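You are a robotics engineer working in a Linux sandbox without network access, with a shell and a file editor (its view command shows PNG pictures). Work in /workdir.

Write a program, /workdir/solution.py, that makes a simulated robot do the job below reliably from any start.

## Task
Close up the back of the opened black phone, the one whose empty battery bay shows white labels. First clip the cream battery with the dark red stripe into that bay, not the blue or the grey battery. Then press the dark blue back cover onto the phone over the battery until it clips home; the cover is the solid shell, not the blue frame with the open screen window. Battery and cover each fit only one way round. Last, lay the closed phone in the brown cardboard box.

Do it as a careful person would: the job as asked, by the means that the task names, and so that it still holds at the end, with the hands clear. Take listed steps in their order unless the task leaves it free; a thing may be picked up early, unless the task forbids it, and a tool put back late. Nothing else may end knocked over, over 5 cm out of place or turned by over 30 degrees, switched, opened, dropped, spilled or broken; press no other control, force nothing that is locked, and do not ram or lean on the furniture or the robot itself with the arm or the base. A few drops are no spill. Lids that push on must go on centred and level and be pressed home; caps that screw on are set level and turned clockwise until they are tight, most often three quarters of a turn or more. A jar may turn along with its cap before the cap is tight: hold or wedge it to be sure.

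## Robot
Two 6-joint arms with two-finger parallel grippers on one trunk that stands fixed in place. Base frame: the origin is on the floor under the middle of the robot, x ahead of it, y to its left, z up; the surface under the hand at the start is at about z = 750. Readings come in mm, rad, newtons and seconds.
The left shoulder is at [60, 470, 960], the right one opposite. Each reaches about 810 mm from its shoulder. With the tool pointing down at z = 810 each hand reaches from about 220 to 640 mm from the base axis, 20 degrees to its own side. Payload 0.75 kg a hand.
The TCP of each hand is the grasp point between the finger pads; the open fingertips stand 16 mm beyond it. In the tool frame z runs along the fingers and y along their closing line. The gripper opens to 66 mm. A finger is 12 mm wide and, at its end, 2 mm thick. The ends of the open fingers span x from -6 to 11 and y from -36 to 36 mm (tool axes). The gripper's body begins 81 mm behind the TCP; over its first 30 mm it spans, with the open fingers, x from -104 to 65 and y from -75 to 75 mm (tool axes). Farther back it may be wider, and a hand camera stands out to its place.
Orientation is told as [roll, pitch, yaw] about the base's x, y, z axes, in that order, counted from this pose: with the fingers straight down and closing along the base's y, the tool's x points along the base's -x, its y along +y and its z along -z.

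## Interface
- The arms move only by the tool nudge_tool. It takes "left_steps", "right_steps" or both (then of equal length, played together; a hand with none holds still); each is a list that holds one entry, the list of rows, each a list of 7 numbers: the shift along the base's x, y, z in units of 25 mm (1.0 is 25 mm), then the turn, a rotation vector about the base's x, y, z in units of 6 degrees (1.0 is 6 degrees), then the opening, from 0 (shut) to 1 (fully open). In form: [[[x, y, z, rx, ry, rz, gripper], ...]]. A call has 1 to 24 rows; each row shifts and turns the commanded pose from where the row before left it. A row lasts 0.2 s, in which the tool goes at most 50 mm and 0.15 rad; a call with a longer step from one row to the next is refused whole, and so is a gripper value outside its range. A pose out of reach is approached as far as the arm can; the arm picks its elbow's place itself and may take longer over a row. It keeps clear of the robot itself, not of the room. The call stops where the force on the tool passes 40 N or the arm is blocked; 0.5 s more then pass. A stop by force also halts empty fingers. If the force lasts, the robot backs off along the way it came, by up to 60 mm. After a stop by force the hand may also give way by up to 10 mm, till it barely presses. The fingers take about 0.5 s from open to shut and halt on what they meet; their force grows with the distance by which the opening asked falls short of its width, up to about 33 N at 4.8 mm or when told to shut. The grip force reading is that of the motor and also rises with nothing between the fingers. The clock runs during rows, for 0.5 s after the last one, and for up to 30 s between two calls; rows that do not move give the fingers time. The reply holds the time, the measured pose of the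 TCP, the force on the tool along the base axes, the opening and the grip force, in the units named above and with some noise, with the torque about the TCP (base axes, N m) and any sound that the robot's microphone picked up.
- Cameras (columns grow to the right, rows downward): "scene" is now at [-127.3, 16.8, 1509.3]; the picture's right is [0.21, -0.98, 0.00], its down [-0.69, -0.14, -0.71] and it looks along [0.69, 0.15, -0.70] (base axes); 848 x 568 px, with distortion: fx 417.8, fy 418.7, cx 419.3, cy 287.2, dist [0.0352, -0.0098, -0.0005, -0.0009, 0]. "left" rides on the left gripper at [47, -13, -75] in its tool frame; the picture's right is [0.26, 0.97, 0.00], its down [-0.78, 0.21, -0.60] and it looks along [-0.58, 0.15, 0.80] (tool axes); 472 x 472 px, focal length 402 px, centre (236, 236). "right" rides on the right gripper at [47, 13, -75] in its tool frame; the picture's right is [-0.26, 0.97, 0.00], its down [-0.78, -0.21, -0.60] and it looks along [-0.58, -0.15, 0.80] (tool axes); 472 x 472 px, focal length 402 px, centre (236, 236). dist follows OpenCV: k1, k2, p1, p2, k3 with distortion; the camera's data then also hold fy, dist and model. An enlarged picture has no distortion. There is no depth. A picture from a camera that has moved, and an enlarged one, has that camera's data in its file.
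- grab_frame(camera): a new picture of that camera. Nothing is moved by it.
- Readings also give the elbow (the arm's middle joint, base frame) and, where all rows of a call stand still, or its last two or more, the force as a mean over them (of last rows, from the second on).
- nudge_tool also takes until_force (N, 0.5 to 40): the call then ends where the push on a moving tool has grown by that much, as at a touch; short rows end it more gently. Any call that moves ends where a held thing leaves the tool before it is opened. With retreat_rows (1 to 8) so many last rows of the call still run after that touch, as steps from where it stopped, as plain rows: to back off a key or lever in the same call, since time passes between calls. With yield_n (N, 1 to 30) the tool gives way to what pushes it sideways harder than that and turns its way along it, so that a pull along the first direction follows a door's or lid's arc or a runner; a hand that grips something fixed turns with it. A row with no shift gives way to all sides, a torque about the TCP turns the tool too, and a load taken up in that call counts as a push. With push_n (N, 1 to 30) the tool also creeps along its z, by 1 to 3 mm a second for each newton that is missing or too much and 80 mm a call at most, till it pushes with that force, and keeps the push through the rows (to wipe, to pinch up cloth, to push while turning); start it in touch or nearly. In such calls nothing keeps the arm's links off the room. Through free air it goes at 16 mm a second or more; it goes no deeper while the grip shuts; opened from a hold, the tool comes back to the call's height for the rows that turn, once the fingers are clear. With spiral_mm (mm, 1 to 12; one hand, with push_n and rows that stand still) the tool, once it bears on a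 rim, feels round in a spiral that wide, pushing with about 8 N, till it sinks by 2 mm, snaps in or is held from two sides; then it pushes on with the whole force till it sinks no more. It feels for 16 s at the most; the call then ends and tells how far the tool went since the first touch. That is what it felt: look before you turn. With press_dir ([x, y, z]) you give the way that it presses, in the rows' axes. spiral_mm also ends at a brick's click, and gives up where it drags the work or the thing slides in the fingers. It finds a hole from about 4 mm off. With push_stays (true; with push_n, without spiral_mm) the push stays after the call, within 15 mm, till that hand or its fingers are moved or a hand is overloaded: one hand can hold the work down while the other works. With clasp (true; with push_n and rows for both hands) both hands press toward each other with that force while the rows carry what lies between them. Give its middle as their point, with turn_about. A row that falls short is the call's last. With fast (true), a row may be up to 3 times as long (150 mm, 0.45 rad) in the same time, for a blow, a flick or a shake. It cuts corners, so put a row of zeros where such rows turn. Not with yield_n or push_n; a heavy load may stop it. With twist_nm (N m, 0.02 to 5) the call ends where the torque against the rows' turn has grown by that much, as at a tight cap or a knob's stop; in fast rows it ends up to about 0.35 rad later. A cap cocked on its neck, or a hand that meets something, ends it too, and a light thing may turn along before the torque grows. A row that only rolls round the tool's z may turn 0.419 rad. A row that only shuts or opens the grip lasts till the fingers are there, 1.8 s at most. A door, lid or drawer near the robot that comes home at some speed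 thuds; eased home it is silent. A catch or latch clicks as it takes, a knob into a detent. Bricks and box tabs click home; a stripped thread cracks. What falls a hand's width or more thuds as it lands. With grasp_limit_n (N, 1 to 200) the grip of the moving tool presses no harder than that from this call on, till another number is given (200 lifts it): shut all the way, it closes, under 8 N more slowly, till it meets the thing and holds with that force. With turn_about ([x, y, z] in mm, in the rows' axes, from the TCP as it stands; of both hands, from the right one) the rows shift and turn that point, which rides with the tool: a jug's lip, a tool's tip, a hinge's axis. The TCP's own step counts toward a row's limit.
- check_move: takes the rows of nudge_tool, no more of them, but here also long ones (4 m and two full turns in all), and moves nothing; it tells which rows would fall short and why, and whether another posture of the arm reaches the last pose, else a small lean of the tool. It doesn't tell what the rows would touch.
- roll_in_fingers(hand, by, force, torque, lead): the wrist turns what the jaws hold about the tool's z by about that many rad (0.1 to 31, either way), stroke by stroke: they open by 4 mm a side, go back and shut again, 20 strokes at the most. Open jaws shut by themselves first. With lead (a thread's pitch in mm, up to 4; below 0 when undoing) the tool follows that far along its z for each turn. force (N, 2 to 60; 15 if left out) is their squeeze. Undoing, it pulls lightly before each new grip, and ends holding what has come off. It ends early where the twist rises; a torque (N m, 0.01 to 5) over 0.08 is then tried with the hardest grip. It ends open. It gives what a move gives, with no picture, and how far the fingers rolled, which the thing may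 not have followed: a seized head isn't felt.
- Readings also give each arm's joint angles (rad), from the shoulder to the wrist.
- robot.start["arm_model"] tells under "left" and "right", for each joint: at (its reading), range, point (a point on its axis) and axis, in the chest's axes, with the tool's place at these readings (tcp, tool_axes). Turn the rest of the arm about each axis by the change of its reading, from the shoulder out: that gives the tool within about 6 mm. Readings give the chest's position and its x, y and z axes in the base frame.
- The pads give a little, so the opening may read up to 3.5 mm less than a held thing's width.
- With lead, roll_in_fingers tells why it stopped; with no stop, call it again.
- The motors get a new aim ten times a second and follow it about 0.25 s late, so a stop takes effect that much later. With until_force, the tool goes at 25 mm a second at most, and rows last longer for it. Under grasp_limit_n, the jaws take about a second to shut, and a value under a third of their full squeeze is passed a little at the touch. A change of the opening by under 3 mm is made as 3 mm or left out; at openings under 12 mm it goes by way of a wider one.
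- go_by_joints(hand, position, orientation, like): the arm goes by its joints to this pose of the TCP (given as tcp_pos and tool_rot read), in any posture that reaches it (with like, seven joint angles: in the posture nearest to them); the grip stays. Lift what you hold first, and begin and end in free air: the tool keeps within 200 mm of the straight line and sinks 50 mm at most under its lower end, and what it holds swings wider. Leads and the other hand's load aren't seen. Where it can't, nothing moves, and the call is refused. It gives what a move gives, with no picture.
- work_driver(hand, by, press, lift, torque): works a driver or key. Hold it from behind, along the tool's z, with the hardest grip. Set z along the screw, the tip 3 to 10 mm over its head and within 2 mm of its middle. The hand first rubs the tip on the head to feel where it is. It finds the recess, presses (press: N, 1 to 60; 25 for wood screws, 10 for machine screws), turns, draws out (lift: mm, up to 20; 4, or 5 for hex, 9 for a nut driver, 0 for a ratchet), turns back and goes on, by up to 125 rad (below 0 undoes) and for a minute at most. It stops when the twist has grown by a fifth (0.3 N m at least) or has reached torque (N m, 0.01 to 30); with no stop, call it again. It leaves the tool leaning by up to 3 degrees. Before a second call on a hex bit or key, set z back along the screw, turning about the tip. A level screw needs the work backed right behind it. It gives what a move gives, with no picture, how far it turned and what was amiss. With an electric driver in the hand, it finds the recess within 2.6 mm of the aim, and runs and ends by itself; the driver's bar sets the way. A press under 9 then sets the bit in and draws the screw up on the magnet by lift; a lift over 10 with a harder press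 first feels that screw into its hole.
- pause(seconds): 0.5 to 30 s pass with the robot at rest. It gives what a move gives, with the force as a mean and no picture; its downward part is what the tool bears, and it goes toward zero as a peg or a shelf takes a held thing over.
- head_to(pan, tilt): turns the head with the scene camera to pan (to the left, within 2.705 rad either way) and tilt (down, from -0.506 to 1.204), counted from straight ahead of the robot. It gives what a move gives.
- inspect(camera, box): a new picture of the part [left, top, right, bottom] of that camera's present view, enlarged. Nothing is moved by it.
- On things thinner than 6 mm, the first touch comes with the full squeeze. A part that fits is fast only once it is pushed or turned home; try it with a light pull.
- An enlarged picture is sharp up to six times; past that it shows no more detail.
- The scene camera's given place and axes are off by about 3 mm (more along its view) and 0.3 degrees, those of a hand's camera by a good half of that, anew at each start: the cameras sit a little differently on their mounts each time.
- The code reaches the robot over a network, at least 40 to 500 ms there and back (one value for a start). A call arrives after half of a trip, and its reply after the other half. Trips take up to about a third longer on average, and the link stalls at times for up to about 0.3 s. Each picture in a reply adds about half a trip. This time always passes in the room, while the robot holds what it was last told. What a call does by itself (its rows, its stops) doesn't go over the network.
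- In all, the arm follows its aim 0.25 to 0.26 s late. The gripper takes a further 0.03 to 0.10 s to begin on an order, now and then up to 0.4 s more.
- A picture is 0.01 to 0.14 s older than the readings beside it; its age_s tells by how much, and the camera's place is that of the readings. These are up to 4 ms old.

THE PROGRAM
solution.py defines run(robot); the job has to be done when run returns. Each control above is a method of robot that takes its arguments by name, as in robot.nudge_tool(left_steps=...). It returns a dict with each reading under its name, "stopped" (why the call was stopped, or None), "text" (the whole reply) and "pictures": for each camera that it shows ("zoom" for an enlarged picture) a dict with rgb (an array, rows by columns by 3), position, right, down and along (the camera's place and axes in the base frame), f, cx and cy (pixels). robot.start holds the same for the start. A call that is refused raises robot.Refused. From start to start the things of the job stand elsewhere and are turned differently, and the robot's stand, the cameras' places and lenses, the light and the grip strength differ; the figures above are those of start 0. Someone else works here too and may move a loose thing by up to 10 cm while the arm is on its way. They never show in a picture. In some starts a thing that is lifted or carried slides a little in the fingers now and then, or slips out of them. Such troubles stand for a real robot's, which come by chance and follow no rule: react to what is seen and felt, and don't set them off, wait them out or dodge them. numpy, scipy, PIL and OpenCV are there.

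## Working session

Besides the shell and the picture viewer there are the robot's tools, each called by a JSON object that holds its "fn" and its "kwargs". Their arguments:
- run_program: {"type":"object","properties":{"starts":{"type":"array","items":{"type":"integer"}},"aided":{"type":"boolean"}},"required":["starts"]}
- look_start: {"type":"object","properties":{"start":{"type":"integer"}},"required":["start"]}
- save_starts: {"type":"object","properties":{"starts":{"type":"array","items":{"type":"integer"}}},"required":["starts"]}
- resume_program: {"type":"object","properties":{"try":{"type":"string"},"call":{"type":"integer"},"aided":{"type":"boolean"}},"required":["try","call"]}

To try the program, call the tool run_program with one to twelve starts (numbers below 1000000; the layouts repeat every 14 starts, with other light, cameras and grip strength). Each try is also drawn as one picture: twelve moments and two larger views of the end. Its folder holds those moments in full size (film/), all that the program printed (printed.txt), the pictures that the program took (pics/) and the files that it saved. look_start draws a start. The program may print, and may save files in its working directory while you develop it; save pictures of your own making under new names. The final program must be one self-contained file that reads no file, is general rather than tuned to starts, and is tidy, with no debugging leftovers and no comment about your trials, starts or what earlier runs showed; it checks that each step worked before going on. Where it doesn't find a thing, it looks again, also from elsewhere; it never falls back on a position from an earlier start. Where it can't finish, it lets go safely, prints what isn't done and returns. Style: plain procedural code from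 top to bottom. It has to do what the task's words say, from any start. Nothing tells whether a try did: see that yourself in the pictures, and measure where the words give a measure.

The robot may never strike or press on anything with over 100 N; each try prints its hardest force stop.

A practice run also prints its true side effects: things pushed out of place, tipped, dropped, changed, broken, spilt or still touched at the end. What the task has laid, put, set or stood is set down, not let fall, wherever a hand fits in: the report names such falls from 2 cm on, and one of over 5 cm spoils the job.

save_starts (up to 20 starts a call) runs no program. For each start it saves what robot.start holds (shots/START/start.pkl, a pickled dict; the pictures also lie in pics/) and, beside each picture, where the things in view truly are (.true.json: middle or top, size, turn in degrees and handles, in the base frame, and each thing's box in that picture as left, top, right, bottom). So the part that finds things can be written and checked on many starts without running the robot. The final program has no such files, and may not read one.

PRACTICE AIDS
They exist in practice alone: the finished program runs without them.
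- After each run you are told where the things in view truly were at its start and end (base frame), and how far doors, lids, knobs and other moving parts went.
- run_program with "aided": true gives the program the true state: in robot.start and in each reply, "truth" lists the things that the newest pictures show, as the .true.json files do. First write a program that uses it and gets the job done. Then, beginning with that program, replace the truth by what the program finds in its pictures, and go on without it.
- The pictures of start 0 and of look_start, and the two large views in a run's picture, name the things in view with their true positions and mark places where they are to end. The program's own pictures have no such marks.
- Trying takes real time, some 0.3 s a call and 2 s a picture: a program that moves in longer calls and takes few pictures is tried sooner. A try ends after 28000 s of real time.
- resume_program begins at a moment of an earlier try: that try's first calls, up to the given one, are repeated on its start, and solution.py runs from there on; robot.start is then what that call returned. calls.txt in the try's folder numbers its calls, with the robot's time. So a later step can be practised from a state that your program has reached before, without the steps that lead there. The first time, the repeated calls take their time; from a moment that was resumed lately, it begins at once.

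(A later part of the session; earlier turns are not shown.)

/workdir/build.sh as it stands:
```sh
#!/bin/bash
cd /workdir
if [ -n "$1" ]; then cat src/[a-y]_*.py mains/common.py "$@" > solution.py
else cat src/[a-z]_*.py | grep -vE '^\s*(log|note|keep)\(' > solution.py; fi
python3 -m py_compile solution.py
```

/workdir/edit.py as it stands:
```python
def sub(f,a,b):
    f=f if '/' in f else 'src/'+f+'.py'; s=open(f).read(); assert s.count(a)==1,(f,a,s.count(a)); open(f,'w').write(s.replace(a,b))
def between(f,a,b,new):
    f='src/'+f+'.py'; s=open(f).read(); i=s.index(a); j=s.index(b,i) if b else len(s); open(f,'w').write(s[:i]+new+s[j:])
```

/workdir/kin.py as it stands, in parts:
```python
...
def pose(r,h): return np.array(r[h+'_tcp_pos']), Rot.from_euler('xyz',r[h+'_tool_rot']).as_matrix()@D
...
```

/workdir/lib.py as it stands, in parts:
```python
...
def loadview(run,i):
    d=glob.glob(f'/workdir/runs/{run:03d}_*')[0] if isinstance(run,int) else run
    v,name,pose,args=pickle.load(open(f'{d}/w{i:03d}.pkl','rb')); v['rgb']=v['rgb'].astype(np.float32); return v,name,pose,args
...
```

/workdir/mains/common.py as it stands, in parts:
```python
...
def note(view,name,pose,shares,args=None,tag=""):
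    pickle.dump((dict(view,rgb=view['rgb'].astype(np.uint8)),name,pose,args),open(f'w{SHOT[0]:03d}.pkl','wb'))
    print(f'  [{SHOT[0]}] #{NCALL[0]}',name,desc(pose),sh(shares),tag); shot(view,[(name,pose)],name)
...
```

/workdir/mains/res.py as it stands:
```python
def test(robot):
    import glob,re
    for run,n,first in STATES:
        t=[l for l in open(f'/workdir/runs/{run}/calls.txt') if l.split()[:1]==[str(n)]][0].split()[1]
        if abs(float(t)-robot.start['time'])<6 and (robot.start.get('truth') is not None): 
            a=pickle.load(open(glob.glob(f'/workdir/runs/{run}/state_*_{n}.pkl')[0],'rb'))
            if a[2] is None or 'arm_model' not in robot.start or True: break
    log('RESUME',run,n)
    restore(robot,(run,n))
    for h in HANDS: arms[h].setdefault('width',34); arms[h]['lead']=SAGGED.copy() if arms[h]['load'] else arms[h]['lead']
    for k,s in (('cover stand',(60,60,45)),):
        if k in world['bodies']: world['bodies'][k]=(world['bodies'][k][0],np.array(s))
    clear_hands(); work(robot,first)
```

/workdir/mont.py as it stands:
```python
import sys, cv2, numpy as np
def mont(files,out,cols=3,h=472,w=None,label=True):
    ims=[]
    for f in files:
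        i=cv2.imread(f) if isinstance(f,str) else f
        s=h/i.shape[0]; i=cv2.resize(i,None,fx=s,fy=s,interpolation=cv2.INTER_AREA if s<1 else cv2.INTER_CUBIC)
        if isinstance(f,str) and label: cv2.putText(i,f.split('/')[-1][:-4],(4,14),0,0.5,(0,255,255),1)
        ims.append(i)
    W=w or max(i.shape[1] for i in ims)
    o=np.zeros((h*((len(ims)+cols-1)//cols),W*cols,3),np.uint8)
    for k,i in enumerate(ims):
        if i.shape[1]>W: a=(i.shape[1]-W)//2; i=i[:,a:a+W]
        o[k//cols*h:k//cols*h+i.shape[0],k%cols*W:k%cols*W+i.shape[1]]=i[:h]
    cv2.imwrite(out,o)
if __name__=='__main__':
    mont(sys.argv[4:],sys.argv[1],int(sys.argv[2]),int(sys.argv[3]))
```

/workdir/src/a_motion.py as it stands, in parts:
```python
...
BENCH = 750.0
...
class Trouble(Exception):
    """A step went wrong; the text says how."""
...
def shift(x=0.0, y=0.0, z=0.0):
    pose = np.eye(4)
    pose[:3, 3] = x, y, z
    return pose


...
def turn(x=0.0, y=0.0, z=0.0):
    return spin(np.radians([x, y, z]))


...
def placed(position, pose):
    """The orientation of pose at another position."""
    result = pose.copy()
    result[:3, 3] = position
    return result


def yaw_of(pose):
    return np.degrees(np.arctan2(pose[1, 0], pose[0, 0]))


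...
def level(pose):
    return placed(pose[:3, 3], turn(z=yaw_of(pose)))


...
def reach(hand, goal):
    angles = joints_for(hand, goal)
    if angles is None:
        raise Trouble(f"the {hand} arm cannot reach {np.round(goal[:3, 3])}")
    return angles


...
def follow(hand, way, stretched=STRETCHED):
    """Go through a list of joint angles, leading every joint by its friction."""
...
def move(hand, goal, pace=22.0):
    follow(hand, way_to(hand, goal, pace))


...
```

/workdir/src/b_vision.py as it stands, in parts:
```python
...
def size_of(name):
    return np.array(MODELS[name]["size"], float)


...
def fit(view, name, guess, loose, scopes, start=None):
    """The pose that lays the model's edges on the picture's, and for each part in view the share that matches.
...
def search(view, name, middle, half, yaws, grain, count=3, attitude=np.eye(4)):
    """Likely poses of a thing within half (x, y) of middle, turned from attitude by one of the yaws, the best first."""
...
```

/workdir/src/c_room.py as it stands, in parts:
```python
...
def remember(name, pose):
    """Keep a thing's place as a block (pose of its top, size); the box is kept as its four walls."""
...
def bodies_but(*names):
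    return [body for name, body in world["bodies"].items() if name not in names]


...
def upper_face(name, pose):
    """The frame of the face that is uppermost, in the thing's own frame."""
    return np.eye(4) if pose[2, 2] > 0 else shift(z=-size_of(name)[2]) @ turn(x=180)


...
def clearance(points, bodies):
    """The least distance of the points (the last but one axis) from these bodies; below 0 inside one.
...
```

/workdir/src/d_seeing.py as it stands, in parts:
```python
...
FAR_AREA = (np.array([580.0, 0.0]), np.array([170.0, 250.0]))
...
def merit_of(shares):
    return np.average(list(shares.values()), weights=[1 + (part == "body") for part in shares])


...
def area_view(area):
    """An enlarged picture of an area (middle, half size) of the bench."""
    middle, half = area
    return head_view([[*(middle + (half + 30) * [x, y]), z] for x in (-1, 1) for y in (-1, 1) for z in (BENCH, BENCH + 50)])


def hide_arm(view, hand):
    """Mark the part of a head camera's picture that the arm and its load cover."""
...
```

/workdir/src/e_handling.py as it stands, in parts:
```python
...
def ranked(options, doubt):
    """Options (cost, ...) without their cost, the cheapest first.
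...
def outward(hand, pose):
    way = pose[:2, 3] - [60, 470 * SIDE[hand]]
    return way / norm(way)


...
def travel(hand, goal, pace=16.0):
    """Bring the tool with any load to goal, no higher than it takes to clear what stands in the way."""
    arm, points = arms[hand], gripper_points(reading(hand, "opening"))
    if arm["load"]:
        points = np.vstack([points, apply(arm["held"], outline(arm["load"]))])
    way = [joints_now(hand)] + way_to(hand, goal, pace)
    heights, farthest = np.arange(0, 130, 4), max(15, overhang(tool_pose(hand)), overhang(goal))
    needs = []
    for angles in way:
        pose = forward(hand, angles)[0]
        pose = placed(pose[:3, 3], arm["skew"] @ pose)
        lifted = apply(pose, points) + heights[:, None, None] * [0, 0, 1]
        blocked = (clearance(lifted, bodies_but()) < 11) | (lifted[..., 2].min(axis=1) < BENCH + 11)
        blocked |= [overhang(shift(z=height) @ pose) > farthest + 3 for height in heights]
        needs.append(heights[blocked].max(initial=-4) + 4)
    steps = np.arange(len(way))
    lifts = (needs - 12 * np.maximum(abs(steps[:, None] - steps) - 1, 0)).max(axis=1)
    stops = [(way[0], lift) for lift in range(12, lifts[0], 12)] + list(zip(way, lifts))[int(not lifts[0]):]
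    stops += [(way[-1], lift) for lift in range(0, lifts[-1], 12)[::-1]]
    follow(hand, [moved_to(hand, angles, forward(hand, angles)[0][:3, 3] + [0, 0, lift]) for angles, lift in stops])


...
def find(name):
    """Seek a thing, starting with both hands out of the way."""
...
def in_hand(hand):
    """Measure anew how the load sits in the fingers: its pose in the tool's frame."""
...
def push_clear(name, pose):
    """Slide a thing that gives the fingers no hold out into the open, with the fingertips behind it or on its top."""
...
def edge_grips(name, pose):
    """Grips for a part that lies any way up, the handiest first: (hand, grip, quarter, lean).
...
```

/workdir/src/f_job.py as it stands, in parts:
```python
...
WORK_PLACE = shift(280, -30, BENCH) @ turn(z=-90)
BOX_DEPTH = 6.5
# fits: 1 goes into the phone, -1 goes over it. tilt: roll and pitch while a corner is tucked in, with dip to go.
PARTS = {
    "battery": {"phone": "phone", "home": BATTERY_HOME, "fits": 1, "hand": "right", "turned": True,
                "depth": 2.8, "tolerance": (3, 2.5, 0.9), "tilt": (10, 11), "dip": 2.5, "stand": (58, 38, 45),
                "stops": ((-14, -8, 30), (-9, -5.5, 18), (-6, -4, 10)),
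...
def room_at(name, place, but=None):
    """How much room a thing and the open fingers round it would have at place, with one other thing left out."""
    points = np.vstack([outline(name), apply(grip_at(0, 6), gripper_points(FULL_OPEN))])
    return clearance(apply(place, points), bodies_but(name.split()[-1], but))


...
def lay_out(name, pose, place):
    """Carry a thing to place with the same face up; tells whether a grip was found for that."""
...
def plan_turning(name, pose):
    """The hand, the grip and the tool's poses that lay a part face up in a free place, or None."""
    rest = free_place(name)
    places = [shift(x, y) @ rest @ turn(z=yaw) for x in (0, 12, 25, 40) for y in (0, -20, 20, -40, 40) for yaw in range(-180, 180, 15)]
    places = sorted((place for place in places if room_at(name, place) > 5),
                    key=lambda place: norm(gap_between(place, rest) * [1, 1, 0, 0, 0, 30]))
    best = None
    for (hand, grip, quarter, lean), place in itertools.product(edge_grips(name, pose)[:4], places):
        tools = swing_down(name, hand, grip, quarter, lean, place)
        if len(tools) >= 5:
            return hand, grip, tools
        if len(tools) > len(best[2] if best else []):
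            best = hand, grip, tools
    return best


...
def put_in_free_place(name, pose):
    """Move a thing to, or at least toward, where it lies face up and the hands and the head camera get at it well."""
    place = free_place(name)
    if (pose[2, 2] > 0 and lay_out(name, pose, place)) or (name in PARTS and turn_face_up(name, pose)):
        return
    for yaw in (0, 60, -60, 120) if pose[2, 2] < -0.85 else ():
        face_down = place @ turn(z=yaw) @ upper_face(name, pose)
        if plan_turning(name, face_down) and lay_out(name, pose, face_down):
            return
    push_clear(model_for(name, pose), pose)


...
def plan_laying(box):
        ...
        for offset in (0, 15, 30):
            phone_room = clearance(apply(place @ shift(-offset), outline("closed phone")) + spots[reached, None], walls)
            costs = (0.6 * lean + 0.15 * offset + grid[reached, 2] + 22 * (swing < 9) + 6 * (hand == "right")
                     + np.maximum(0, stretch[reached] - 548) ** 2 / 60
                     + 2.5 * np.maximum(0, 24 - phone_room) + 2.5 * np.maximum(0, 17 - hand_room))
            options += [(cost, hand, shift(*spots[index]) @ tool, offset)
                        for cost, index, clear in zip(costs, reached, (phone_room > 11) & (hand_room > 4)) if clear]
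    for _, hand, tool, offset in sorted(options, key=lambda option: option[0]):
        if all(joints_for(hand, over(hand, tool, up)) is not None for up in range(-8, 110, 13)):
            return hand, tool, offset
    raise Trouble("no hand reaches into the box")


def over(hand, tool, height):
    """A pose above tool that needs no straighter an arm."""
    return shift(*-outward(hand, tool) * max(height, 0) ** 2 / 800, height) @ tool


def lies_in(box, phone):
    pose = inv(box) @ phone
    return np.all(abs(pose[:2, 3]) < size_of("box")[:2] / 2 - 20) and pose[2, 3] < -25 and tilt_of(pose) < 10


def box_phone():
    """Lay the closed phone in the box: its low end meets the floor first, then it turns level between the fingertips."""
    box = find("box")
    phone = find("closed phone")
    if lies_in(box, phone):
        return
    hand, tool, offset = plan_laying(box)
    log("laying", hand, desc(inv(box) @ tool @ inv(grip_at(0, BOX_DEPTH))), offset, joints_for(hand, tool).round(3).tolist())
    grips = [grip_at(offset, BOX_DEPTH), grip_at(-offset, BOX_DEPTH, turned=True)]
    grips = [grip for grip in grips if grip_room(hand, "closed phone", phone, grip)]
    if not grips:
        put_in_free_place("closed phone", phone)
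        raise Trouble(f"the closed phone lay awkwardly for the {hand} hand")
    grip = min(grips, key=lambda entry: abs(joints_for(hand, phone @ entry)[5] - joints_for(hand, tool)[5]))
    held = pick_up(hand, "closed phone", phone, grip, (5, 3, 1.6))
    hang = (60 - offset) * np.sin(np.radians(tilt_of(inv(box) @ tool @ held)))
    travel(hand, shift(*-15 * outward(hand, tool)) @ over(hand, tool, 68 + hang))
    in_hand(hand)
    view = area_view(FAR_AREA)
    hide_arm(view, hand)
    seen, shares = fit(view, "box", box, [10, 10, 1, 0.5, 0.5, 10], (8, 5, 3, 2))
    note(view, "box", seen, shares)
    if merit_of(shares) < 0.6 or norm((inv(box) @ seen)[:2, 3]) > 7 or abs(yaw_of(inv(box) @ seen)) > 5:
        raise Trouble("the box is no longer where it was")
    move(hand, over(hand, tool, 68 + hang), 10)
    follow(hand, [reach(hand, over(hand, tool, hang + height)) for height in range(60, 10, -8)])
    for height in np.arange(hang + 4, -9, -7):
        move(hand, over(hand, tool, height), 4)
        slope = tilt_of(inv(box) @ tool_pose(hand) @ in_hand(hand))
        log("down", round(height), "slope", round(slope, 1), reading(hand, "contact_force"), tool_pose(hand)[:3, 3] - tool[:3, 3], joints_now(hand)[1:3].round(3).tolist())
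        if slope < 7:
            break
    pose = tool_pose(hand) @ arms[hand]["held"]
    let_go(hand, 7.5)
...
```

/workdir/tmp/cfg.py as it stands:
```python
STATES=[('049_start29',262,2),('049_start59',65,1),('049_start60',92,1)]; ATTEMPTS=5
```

```bash
cd /workdir && cat > /tmp/e.py <<'EOF'
from edit import *
between('f_job','''    for yaw in (0, 60, -60, 120) if''','''    push_clear(model_for''','''    for x, y, yaw in ranked(TURNING_PLACES, 5)[:12] if pose[2, 2] < -0.85 else ():
        flat = placed(place[:3, 3] + [x, y, 0], turn(z=yaw))
        face_down = flat @ upper_face(name, pose)
        if room_at(name, flat) > 5 and plan_turning(name, face_down) and lay_out(name, pose, face_down):
            return
''')
sub('f_job','''BOX_DEPTH = 6.5
''','''BOX_DEPTH = 6.5
# (cost, x, y, yaw) from its free place: where a part that lies face down leaves the leaning gripper room to turn it over.
TURNING_PLACES = [(abs(x - 15) + abs(y) / 3 + abs(abs(yaw) - 90), x, y, yaw)
                  for x in (5, 15, 25) for y in (-20, 0, 20) for yaw in (-102, -90, -78, 78, 90, 102)]
''')
sub('f_job','edge_grips(name, pose)[:4]','edge_grips(name, pose)[:8]')
EOF
PYTHONPATH=. python3 /tmp/e.py; time python3 mock.py 3,battery,293,-132,-75,180,0 5,battery,330,-60,20,180,0 1,battery,339,-43,0,180,0 3,cover,300,90,-30,180,0 5,cover,290,60,10,180,0 13,cover,300,90,70,180,0;  echo "STATES=[('049_start59',65,1)]; ATTEMPTS=5" > tmp/cfg.py; ./build.sh mains/res.py tmp/cfg.py
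```

```text
3 ('battery', 293.0, -132.0, -75.0, 180.0, 0.0) 208 elbow 0.91 lay out battery right [ 280 -180 750 -90] [ 21.2 -0. -18.6] | swing right [ 35  0 -14 -180] [ 258 -155 777 -75] 5 | !! Done.
5 ('battery', 330.0, -60.0, 20.0, 180.0, 0.0) 207 elbow 0.92 lay out battery right [ 280 -215 750 -90] [ 3.2 -0. -18.6] | swing right [ 35  0 -14 -180] [ 258 -190 777 -75] 5 | !! Done.
1 ('battery', 339.0, -43.0, 0.0, 180.0, 0.0) 208 elbow 0.88 lay out battery right [ 290 -165 750 -90] [ 3.2 -0. -18.6] | swing right [ 35  0 -14 -180] [ 268 -140 777 -75] 5 | !! Done.
3 ('cover', 300.0, 90.0, -30.0, 180.0, 0.0) 232 elbow 0.91 lay out phone right [270 -30 760 -90] [-3.2 0. 10.4] | lay out cover left [275 190 750 -90] [-25.4 -0. -18.4] | swing left [-67  0 -14  0] [272 136 810 -90] 5 | !! Done.
5 ('cover', 290.0, 60.0, 10.0, 180.0, 0.0) 232 elbow 0.92 lay out phone right [280 -30 760 -90] [-3.2 0. 10.4] | lay out cover left [275 175 750 -90] [ 17.5 -0. -18.4] | swing left [-67  0 -14  0] [272 121 810 -90] 5 | !! Done.
13 ('cover', 300.0, 90.0, 70.0, 180.0, 0.0) 262 elbow 0.82 lay out phone right [280  0 760 -90] [-42.  0.  10.4] | lay out cover left [275 140 750 -90] [ 3.2 -0. -18.4] | swing left [ 67  0 -14 -180] [272 214 810 -90] 5 | lay out loaded phone right [280  0 760 -90] [-30.6  0.  10.4] | !! Done.
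real	2m14.808s
user	2m14.592s
sys	0m0.388s
```

{"fn": "resume_program", "kwargs": {"try": "049_start59", "call": 65, "aided": true}}

```text
start 59: the program ran to its end; ended at 708 s after 390 calls; force stops 0; side effects: none; picture: runs/053_start59/film.png
truly, at the start (base frame, mm): opened keypad phone middle [313.0, 17.0, 756.0], turned 64.0 degrees; box for repaired phones top [581.0, -29.0, 752.0], turned 102.0 degrees; phone back cover middle [350.0, 150.0, 781.0], turned 90.0 degrees; cream phone battery middle [350.0, -100.0, 788.0], turned 90.0 degrees; solder wire spool middle [366.0, 150.0, 763.0], turned 90.0 degrees; hot air heat knob middle [419.0, -252.0, 808.0], turned to -0.0 degrees (shut -120.0, open 120.0); small transformer middle [354.0, -101.0, 767.0], turned 90.0 degrees; hot air switch middle [424.0, -295.0, 807.0], turned to 12.0 degrees (shut 12.0, open -12.0); hot air station middle [495.0, -266.0, 817.0], turned -90.0 degrees; hot air station flex middle [463.0, 118.0, 757.0]; grey phone battery middle [495.0, 200.0, 753.0], turned 172.0 degrees; hot air handpiece middle [534.0, -188.0, 795.0], turned -180.0 degrees; hot air station plug middle [460.0, 350.0, 783.0], turned 90.0 degrees; hot air cradle middle [543.0, -188.0, 780.0], turned 90.0 degrees; blue phone battery middle [555.0, 175.0, 753.0], turned -160.0 degrees; box for repaired phones middle [581.0, -29.0, 780.0], turned 102.0 degrees
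truly, at the end (base frame, mm): opened keypad phone middle [604.0, -50.0, 759.0], turned 103.0 degrees; box for repaired phones top [597.0, -29.0, 752.0], turned 105.0 degrees; green flux lid middle [280.0, 480.0, 771.0], turned 90.0 degrees; hot air switch middle [424.0, -295.0, 807.0], turned to 12.0 degrees (shut 12.0, open -12.0); hot air heat knob middle [419.0, -252.0, 808.0], turned to -0.0 degrees (shut -120.0, open 120.0); flux jar middle [280.0, 480.0, 762.0], turned 90.0 degrees; hot air station plug middle [460.0, 350.0, 783.0], turned 90.0 degrees; solder wire spool middle [366.0, 150.0, 763.0], turned 90.0 degrees; charging hub plug middle [460.0, 447.0, 783.0], turned 90.0 degrees; hot air station middle [495.0, -266.0, 817.0], turned -90.0 degrees; small transformer middle [355.0, -100.0, 767.0], turned 90.0 degrees; parts tray middle [280.0, 600.0, 759.0], turned 90.0 degrees; grey phone battery middle [495.0, 200.0, 753.0], turned 172.0 degrees; hot air station flex middle [463.0, 118.0, 757.0]; hot air handpiece middle [534.0, -188.0, 795.0], turned -180.0 degrees; hot air cradle middle [543.0, -188.0, 780.0], turned 90.0 degrees
truly, parts that move: hot air heat knob turns from -120 (shut) to 120 (open) degrees: -0 at the start, -0 to -0 on the way, -0 at the end; hot air switch turns from 12 (shut) to -12 (open) degrees: 12 at the start, 12 to 12 on the way, 12 at the end; meter hold button slides from 0 (shut) to 2 (open) mm: -0 at the start, -0 to -0 on the way, -0 at the end
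```

```bash
cd /workdir && cat > story.sh <<'EOF'
#!/bin/bash
grep -E "swing|push clear|lay out|laying|BYSTANDER|Trouble|TRUTH|STEP|lies|Done|Not done|CRASH|SEAT" runs/$1/out.txt | sed -E 's/Trouble while trying to [^:]*:/!/; s/; the comm.*//; s/the (left|right) arm was stopped: stopped in row [0-9]+ \([a-z]+ hand\):/\1 STOP/; s/ +/ /g; s/\(the readings.*//' | cut -c1-${2:-150} | uniq
EOF
chmod +x story.sh; ./story.sh 053_start59
```

```text
 STEP clip the battery into the phone
 lay out battery right [ 285. -180. 750.] rpy [180. 0. -90.] [ 21.2 -0. -18.6]
 swing right [ 34.3 0. -14.6] rpy [ 0. 38.8 180. ] [ 263.3 -155. 777. ] rpy [ 0. -78. -75.] 5
! right STOP the held thing left the tool
 TRUTH phone[274, -31, 756] yaw -91 tilt 1 battery[275, -182, 753] yaw -249 tilt 180 cover[350, 150, 781] yaw 0 tilt 0
 lay out battery right [ 285. -180. 750.] rpy [180. 0. -90.] [ -3.2 -0. -18.6]
! right STOP the held thing left the tool
 TRUTH phone[274, -31, 756] yaw -91 tilt 1 battery[284, -192, 753] yaw 89 tilt 180 cover[350, 150, 781] yaw 0 tilt 0
 swing right [ 34.3 0. -14.6] rpy [ 0. 38.7 180. ] [ 263.3 -155. 777. ] rpy [ 0. -78. -75.] 5
 SEAT battery [ 2.5 -3.6 6.4] rpy [ -7.4 -6.4 -10.3] true [ 2. -4. 7.] yaw -11 tilt 12
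 lay out battery right [ 270. -180. 755.] rpy [ 0. 0. -60.] [ 9.5 0. 13.6]
! the battery did not clip in
 TRUTH phone[278, -26, 756] yaw -80 tilt 1 battery[272, -183, 753] yaw -62 tilt 0 cover[350, 150, 781] yaw 0 tilt 0
 SEAT battery [ 0.8 -0.2 1.5] rpy [ 0.5 -3.1 0.1] true [0. 0. 2.] yaw 0 tilt 1
 SEAT battery [ 0.7 -0.1 1.7] rpy [ 0.7 -3. 0.1] true [-1. -1. 2.] yaw 0 tilt 1
 STEP press the back cover home
 SEAT cover [6.7 4.9 0.9] rpy [-0.2 -0.1 0.9] [ 1.5 -0.2] true [-0. 0. 2.] yaw -0 tilt 1
 SEAT cover [ 0.4 -0.3 0.1] rpy [-0.1 -0.1 0.9] [ 1.5 -0.1] true [-0. 0. 2.] yaw -0 tilt 1
 STEP lay the phone in the box
 laying right [-16.2 3.6 -47.1] rpy [ 0. 34. 92.8] 0 [0.778, 1.098, 0.871, -0.479, 0.705, -2.301]
 BYSTANDER box for repaired phones # 398 [581. -29. 780. 102.] -> [596. -30. 780. 105.]
! the box is no longer where it was
 TRUTH phone[566, -64, 840] yaw 15 tilt 27 battery[584, -59, 851] yaw 16 tilt 27 cover[564, -65, 842] yaw 15 tilt 27
 laying right [ 15.9 -3.9 -39.3] rpy [ 0. 37. -90.8] 0 [0.772, 1.129, 0.803, -0.54, 0.717, -2.263]
 lies [ 17.3 -4.3 -35. ] rpy [ 1.8 -1.3 88.9]
Done.
```

```bash
cd /workdir && f=runs/053_start59/out.txt; n=$(grep -n "SEAT battery" $f | head -1 | cut -d: -f1); sed -n "$((n-26)),$((n))p" $f | cut -c1-150; n=$(grep -n "BYSTANDER" $f | head -1 | cut -d: -f1); sed -n "$((n-12)),$((n+4))p" $f | cut -c1-150; grep -E "^39[3-9] " runs/053_start59/trace.txt
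```

```text
  [38] #183 phone [277.3 -29.2 753.8] rpy [ -0.7   0.2 -90.6] bay:1.00 body:1.00 label:1.00 plates:1.00 
  [39] #188 phone [273.6 -26.8 758. ] rpy [ -0.   -0.  -90.5] bay:1.00 body:1.00 label:1.00 plates:1.00 
  [40] #190 phone [273.7 -26.5 758.4] rpy [ -0.    0.1 -90.5] bay:0.98 body:1.00 label:1.00 plates:1.00 
  [41] #192 phone [273.2 -26.7 758.1] rpy [ -0.    0.1 -90.5] bay:0.90 body:1.00 label:1.00 plates:1.00 
  [42] #194 phone [272.9 -26.9 758.3] rpy [  0.    0.1 -90.5] bay:0.92 body:1.00 label:1.00 plates:1.00 
  [43] #199 battery [ 273.4 -169.4  756.1] rpy [  0.7  -0.4 -74.7] body:1.00 cap:1.00 stripe:1.00 
  [44] #201 battery [ 273.3 -169.7  755.4] rpy [  0.4  -0.4 -74.6] body:1.00 cap:1.00 stripe:1.00 
  [45] #203 battery [ 273.  -169.8  755.3] rpy [  0.6  -0.3 -74.6] body:1.00 cap:1.00 stripe:1.00 
  [46] #205 battery [ 272.6 -169.8  754.9] rpy [  0.5  -0.2 -74.6] body:1.00 cap:1.00 stripe:1.00 
   miss [-0.6 -0.3  0.1]
  [47] #208 battery [ 272.9 -169.4  771.1] rpy [  0.1  -0.5 -74.7] body:1.00 cap:1.00 stripe:1.00 
  [48] #210 battery [266.1 -61.6 796.3] rpy [ -9.3 -11.8 -90.7] body:1.00 cap:1.00 stripe:1.00 
  [49] #211 phone [273.5 -26.4 758.1] rpy [  0.    0.1 -90.5] body:1.00 
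   moved [-0.  -0.3 -0.2] rpy [0. 0. 0.]
  [50] #213 battery [269.3 -54.1 785.1] rpy [ -9.8 -11.1 -90.5] body:1.00 cap:1.00 stripe:1.00 
  [51] #214 plain phone [272.9 -26.7 758.2] rpy [  0.1   0.1 -90.5] body:1.00 
   moved [ 0.1 -0.2  0.1] rpy [0.1 0.  0.1]
  [52] #216 battery [270.2 -49.1 781.4] rpy [ -9.5  -9.9 -90.5] body:1.00 cap:1.00 stripe:1.00 
  [53] #217 plain phone [273.2 -26.6 758.5] rpy [  0.1   0.1 -90.5] body:1.00 
   moved [-0.3  0.3  0.2] rpy [ 0.1 -0.   0. ]
   off plan [ 1.4 -2.2 -1.7] rpy [-0.4 -0.3  0.1][ -9.2 -16.4   6. ]
   off plan [ 0.1  0.4 -1.8] rpy [-0.3 -0.3  0.1][-10.7 -17.    5.3]
   off plan [ 1.6  1.2 -1.4] rpy [ 0.2 -0.5 -0.1][ -9.4 -16.3   2.9]
KEPT battery_tucked call 222
  [54] #224 battery [278.  -46.3 766.3] rpy [ -7.5  -6.1 -90.4] body:1.00 cap:1.00 stripe:0.91 
  [55] #224 plain phone [277.3 -21.6 760.2] rpy [ -0.1   0.3 -80.2] body:1.00 
   SEAT battery [ 2.5 -3.6  6.4] rpy [ -7.4  -6.4 -10.3] true [ 2. -4.  7.] yaw -11 tilt 12
   SEAT cover [ 0.4 -0.3  0.1] rpy [-0.1 -0.1  0.9] [ 1.5 -0.1] true [-0.  0.  2.] yaw -0 tilt 1
KEPT step2 call 378
   STEP lay the phone in the box
  [106] #381 box [584.5 -25.7 803.1] rpy [  0.3  -0.1 102.5] body:0.99 
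  [107] #382 closed phone [287.4 -25.1 757.1] rpy [ -0.    0.7 -78.5] body:0.97 windows:0.85 
   laying right [-16.2   3.6 -47.1] rpy [ 0.  34.  92.8] 0 [0.778, 1.098, 0.871, -0.479, 0.705, -2.301]
  [108] #386 closed phone [283.6 -20.4 761.6] rpy [  0.1  -0.8 -78.8] body:0.96 windows:0.97 
  [109] #389 closed phone [283.5 -21.4 761.9] rpy [ -0.6   0.8 -78.5] body:1.00 windows:0.90 
  [110] #391 closed phone [283.2 -21.7 761.7] rpy [ -0.4   0.9 -78.5] body:1.00 windows:0.86 
  [111] #393 closed phone [283.4 -22.1 761.3] rpy [ -0.4   0.9 -78.5] body:1.00 windows:0.82 
   miss [-0.8  1.5 -0.1]
  [112] #397 closed phone [271.2 -12.7 779.8] rpy [ -0.6   1.2 -78.4] body:1.00 windows:0.88 
   BYSTANDER box for repaired phones # 398 [581. -29. 780. 102.] -> [596. -30. 780. 105.]
  [113] #400 closed phone [560.7 -59.9 848. ] rpy [  0.4 -28.7  15.7] body:0.59 windows:0.89 
  [114] #401 box [590.5 -29.4 803.2] rpy [  0.2   0.1 105.2] body:0.44 
Trouble while trying to lay the phone in the box: the box is no longer where it was
   TRUTH phone[566, -64, 840] yaw 15 tilt 27 battery[584, -59, 851] yaw 16 tilt 27 cover[564, -65, 842] yaw 15 tilt 27
394 r n2 q[1.117, 0.771, 1.368, 1.005] p[282, -18, 772] F[-7, -13, 4] o50.8 
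395 r n5 q[1.141, 0.773, 1.367, 1.005] p[271, -12, 772] F[-5, -12, 2] o50.8 
396 r n4 q[1.141, 0.747, 1.346, 1.052] p[271, -9, 790] F[3, 8, -8] o50.8 
398 r n24 q[0.782, 0.845, 1.018, 0.85] p[552, -61, 857] F[-16, -14, 3] o50.8 
399 r n2 q[0.782, 0.846, 1.023, 0.843] p[553, -61, 855] F[3, 4, 7] o50.8 
```

```bash
cd /workdir && cat > t_boxz.py <<'EOF'
from lib import *
import re
E=[]
for d in sorted(glob.glob('runs/04[0-9]*')+glob.glob('runs/03[5-9]*')):
    if not os.path.exists(d+'/out.txt'): continue
    L=[l for l in open(d+'/out.txt') if re.match(r'\s+\[\d+\] #\d+ box',l)]
    st=int(d.split('start')[1])%14
    if not L or 'RESUME' in open(d+'/out.txt').read() or not re.search(r'STEP find',open(d+'/out.txt').read()): continue
    i=int(re.match(r'\s+\[(\d+)',L[0]).group(1))
    try: v,n,p,_=loadview(d,i)
    except Exception: continue
    T=[t for t in json.load(open(glob.glob(f'shots/{st}/pics/*scene.true.json')[0]))if isinstance(t,dict) and t['name'].startswith('box') and 'centre' in t]
    if not T: continue
    c=np.array(T[0]['centre'][:2]); ray=p[:3,3]-v['pose'][:3,3]; q=p[:3,3]+ray*(810-p[2,3])/ray[2]
    E.append([*(p[:2,3]-c),p[2,3]-810,*(q[:2]-c)])
E=np.array(E); print(len(E),'mean',E.mean(0),'sd',E.std(0),'min',E.min(0),'max',E.max(0))
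EOF
sed -i '1a import os' t_boxz.py; ls shots/3/pics | head; python3 -c "
import json,glob; j=json.load(open(glob.glob('/workdir/shots/3/pics/*scene.true.json')[0])); print(type(j), [t for t in (j if isinstance(j,list) else j[list(j)[0]]) if 'box' in str(t)][:2])" | cut -c1-600; python3 t_boxz.py
```

```text
000_left.json
000_left.png
000_left.true.json
000_right.json
000_right.png
000_right.true.json
000_scene.json
000_scene.png
000_scene.true.jsonTraceback (most recent call last):
  File "<string>", line 2, in <module>
    import json,glob; j=json.load(open(glob.glob('/workdir/shots/3/pics/*scene.true.json')[0])); print(type(j), [t for t in (j if isinstance(j,list) else j[list(j)[0]]) if 'box' in str(t)][:2])
                                                                                                                             ^^^^^^^^^^^^^^^^^^^^^^^^^^^^^^^^^^^^^^^^^^
TypeError: 'float' object is not iterable
/workdir/t_boxz.py:17: RuntimeWarning: Mean of empty slice.
  E=np.array(E); print(len(E),'mean',E.mean(0),'sd',E.std(0),'min',E.min(0),'max',E.max(0))
numpy/_core/_methods.py:144: RuntimeWarning: invalid value encountered in scalar divide
  ret = ret.dtype.type(ret / rcount)
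numpy/_core/_methods.py:222: RuntimeWarning: Degrees of freedom <= 0 for slice
  ret = _var(a, axis=axis, dtype=dtype, out=out, ddof=ddof,
numpy/_core/_methods.py:180: RuntimeWarning: invalid value encountered in divide
  arrmean = um.true_divide(arrmean, div, out=arrmean,
numpy/_core/_methods.py:214: RuntimeWarning: invalid value encountered in scalar divide
  ret = ret.dtype.type(ret / rcount)
Traceback (most recent call last):
  File "/workdir/t_boxz.py", line 17, in <module>
    E=np.array(E); print(len(E),'mean',E.mean(0),'sd',E.std(0),'min',E.min(0),'max',E.max(0))
                                                                     ~~~~~^^^
ValueError: zero-size array to reduction operation minimum which has no identity
```

```bash
cd /workdir && python3 -c "
import json; j=json.load(open('shots/3/pics/000_scene.true.json')); print(list(j)); k=[k for k in j if isinstance(j[k],list)][0]; print(k,[t for t in j[k] if 'box for' in str(t)][:2])" | cut -c1-500; ls shots | tr '\n' ' '; sed -i "s/json.load(open(glob.glob(f'shots\/{st}\/pics\/\*scene.true.json')\[0\]))if/json.load(open(glob.glob(f'shots\/{st}\/pics\/*scene.true.json')[0]))['things'] if/" t_boxz.py; python3 t_boxz.py 2>&1 | tail -1
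```

```text
['time_s', 'things']
things [{'name': 'box for repaired phones', 'top': [581.0, -29.0, 752.0], 'size': [190.0, 160.0], 'yaw': 102.0}]
0 1 10 11 12 13 2 3 4 5 6 7 8 9 29 mean [ 1.94 -0.3   1.44  3.42 -0.4 ] sd [4.38 2.97 4.   6.9  2.95] min [ -6.55  -7.83  -5.44 -10.77  -7.82] max [11.98  6.64 10.9  20.66  6.72]
```

```bash
cd /workdir && cat > /tmp/e.py <<'EOF'
from edit import *
sub('e_handling','''(clearance(lifted, bodies_but()) < 11)''','''(clearance(lifted, bodies_but()) < 13)''')
sub('f_job','''    box = find("box")
    phone = find("closed phone")
    if lies_in(box, phone):
        return
''','''    sighting = find("box")
    phone = find("closed phone")
    if lies_in(sighting, phone):
        return
    box = placed([*sighting[:2, 3], BENCH + size_of("box")[2]], level(sighting))
    remember("box", box)
''')
between('f_job','''    travel(hand, shift(*-15 * outward''','''    follow(hand, [reach(hand, over''','''    travel(hand, shift(*-15 * outward(hand, tool)) @ over(hand, tool, 71 + hang))
    in_hand(hand)
    view = area_view(FAR_AREA)
    hide_arm(view, hand)
    seen, shares = fit(view, "box", sighting, [10, 10, 1, 0.5, 0.5, 10], (8, 5, 3, 2))
    note(view, "box", seen, shares)
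    if merit_of(shares) < 0.6 or norm((seen - sighting)[:2, 3]) > 7 or abs(yaw_of(inv(sighting) @ seen)) > 5:
        raise Trouble("the box is no longer where it was")
    move(hand, over(hand, tool, 71 + hang), 10)
''')
sub('f_job','range(-8, 110, 13)','range(-8, 113, 12)')
EOF
PYTHONPATH=. python3 /tmp/e.py; cat t_lay.py | head -20; python3 - <<'EOF'
import re
s=open('/workdir/t_boxz.py').read()+"\nprint(np.polyfit(E[:,2],E[:,0],1), (E[:,0]-0.5*E[:,2]).std())"
import os; os.chdir('/workdir'); import sys; sys.path.insert(0,'.'); exec(s)
EOF
```

```text
from lib import *
def log(*a): pass
class R: pass
for s in range(14):
    r=R(); r.start=pickle.load(open(f'shots/{s}/start.pkl','rb')); world['bodies']={}; begin(r)
    B=[t for t in json.load(open(glob.glob(f'shots/{s}/pics/*scene*.true.json')[0]))['things'] if t['name'].startswith('box') and 'top' in t][0]; BOX=shift(*B['top'])@shift(z=58)@turn(z=B['yaw'])
    remember('box',BOX); t=time.time()
    h,tool,off=plan_laying(BOX); walls=bodies_but()
    ph=level(tool@inv(grip_at(0,BOX_DEPTH)))@shift(-off)
    pts=apply(tool,gripper_points(58))
    hi=joints_for(h,over(h,tool,95))
    print(s,[int(v) for v in B['top'][:2]],int(B['yaw']),h[0],'lean',round(tilt_of(tool@DOWN)),'off',off,'elbow',round(float(joints_for(h,tool)[2]),2),hi is not None and round(float(hi[2]),2),'sh',round(float(joints_for(h,tool)[1]),2),'up',round(tool[2,3]-16.4*np.cos(np.radians(tilt_of(tool@DOWN)))-BOX[2,3]+52.5),'room ph',round(float(clearance(apply(ph,outline('closed phone')),walls))),'hand',round(float(clearance(pts,walls))),round(norm(apply(tool,[0,0,-200])[:2]-[60,470*SIDE[h]])))
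29 mean [ 1.94 -0.3   1.44  3.42 -0.4 ] sd [4.38 2.97 4.   6.9  2.95] min [ -6.55  -7.83  -5.44 -10.77  -7.82] max [11.98  6.64 10.9  20.66  6.72]
[0.39 1.38] 4.122133091771487
```

```bash
cd /workdir && python3 t_lay.py && python3 mock.py 1 && echo "ATTEMPTS=8" > tmp/cfg.py && ./build.sh mains/slips.py tmp/cfg.py
```

```text
0 [549, 42] -176 l lean 28 off 0 elbow 0.92 0.97 sh 1.04 up -2 room ph 21 hand 13 566
1 [615, 85] 90 l lean 31 off 0 elbow 0.86 0.92 sh 1.08 up -2 room ph 17 hand 14 573
2 [557, -44] -10 r lean 31 off 0 elbow 0.82 0.89 sh 1.1 up -2 room ph 21 hand 13 576
3 [581, -29] 102 r lean 31 off 0 elbow 0.81 0.88 sh 1.1 up -2 room ph 16 hand 14 577
4 [520, -27] 76 r lean 22 off 0 elbow 0.98 1.0 sh 0.98 up -1 room ph 22 hand 17 560
5 [532, -66] 85 r lean 22 off 0 elbow 1.0 1.03 sh 0.98 up -1 room ph 17 hand 19 557
6 [575, -22] -77 r lean 31 off 0 elbow 0.86 0.92 sh 1.08 up -2 room ph 16 hand 12 573
7 [554, 12] -3 l lean 34 off 0 elbow 0.84 0.9 sh 1.09 up 6 room ph 22 hand 15 574
8 [574, -39] 174 r lean 34 off 0 elbow 0.85 0.93 sh 1.09 up -2 room ph 20 hand 9 573
9 [557, -8] -63 r lean 28 off 0 elbow 0.84 0.89 sh 1.08 up -2 room ph 17 hand 17 575
10 [550, 38] -180 l lean 28 off 0 elbow 0.89 0.95 sh 1.05 up -2 room ph 22 hand 17 569
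11 [593, -57] -21 r lean 31 off 0 elbow 0.89 0.94 sh 1.06 up -2 room ph 17 hand 14 570
12 [535, 0] 96 r lean 31 off 0 elbow 0.83 0.89 sh 1.09 up -2 room ph 16 hand 14 575
13 [505, 11] -87 l lean 28 off 0 elbow 0.95 0.99 sh 1.01 up -2 room ph 17 hand 16 563
1  172 elbow 0.88 lay out phone left [280 -30 760 -90] [ 3.2 0. 10.4] | !! Done.
```

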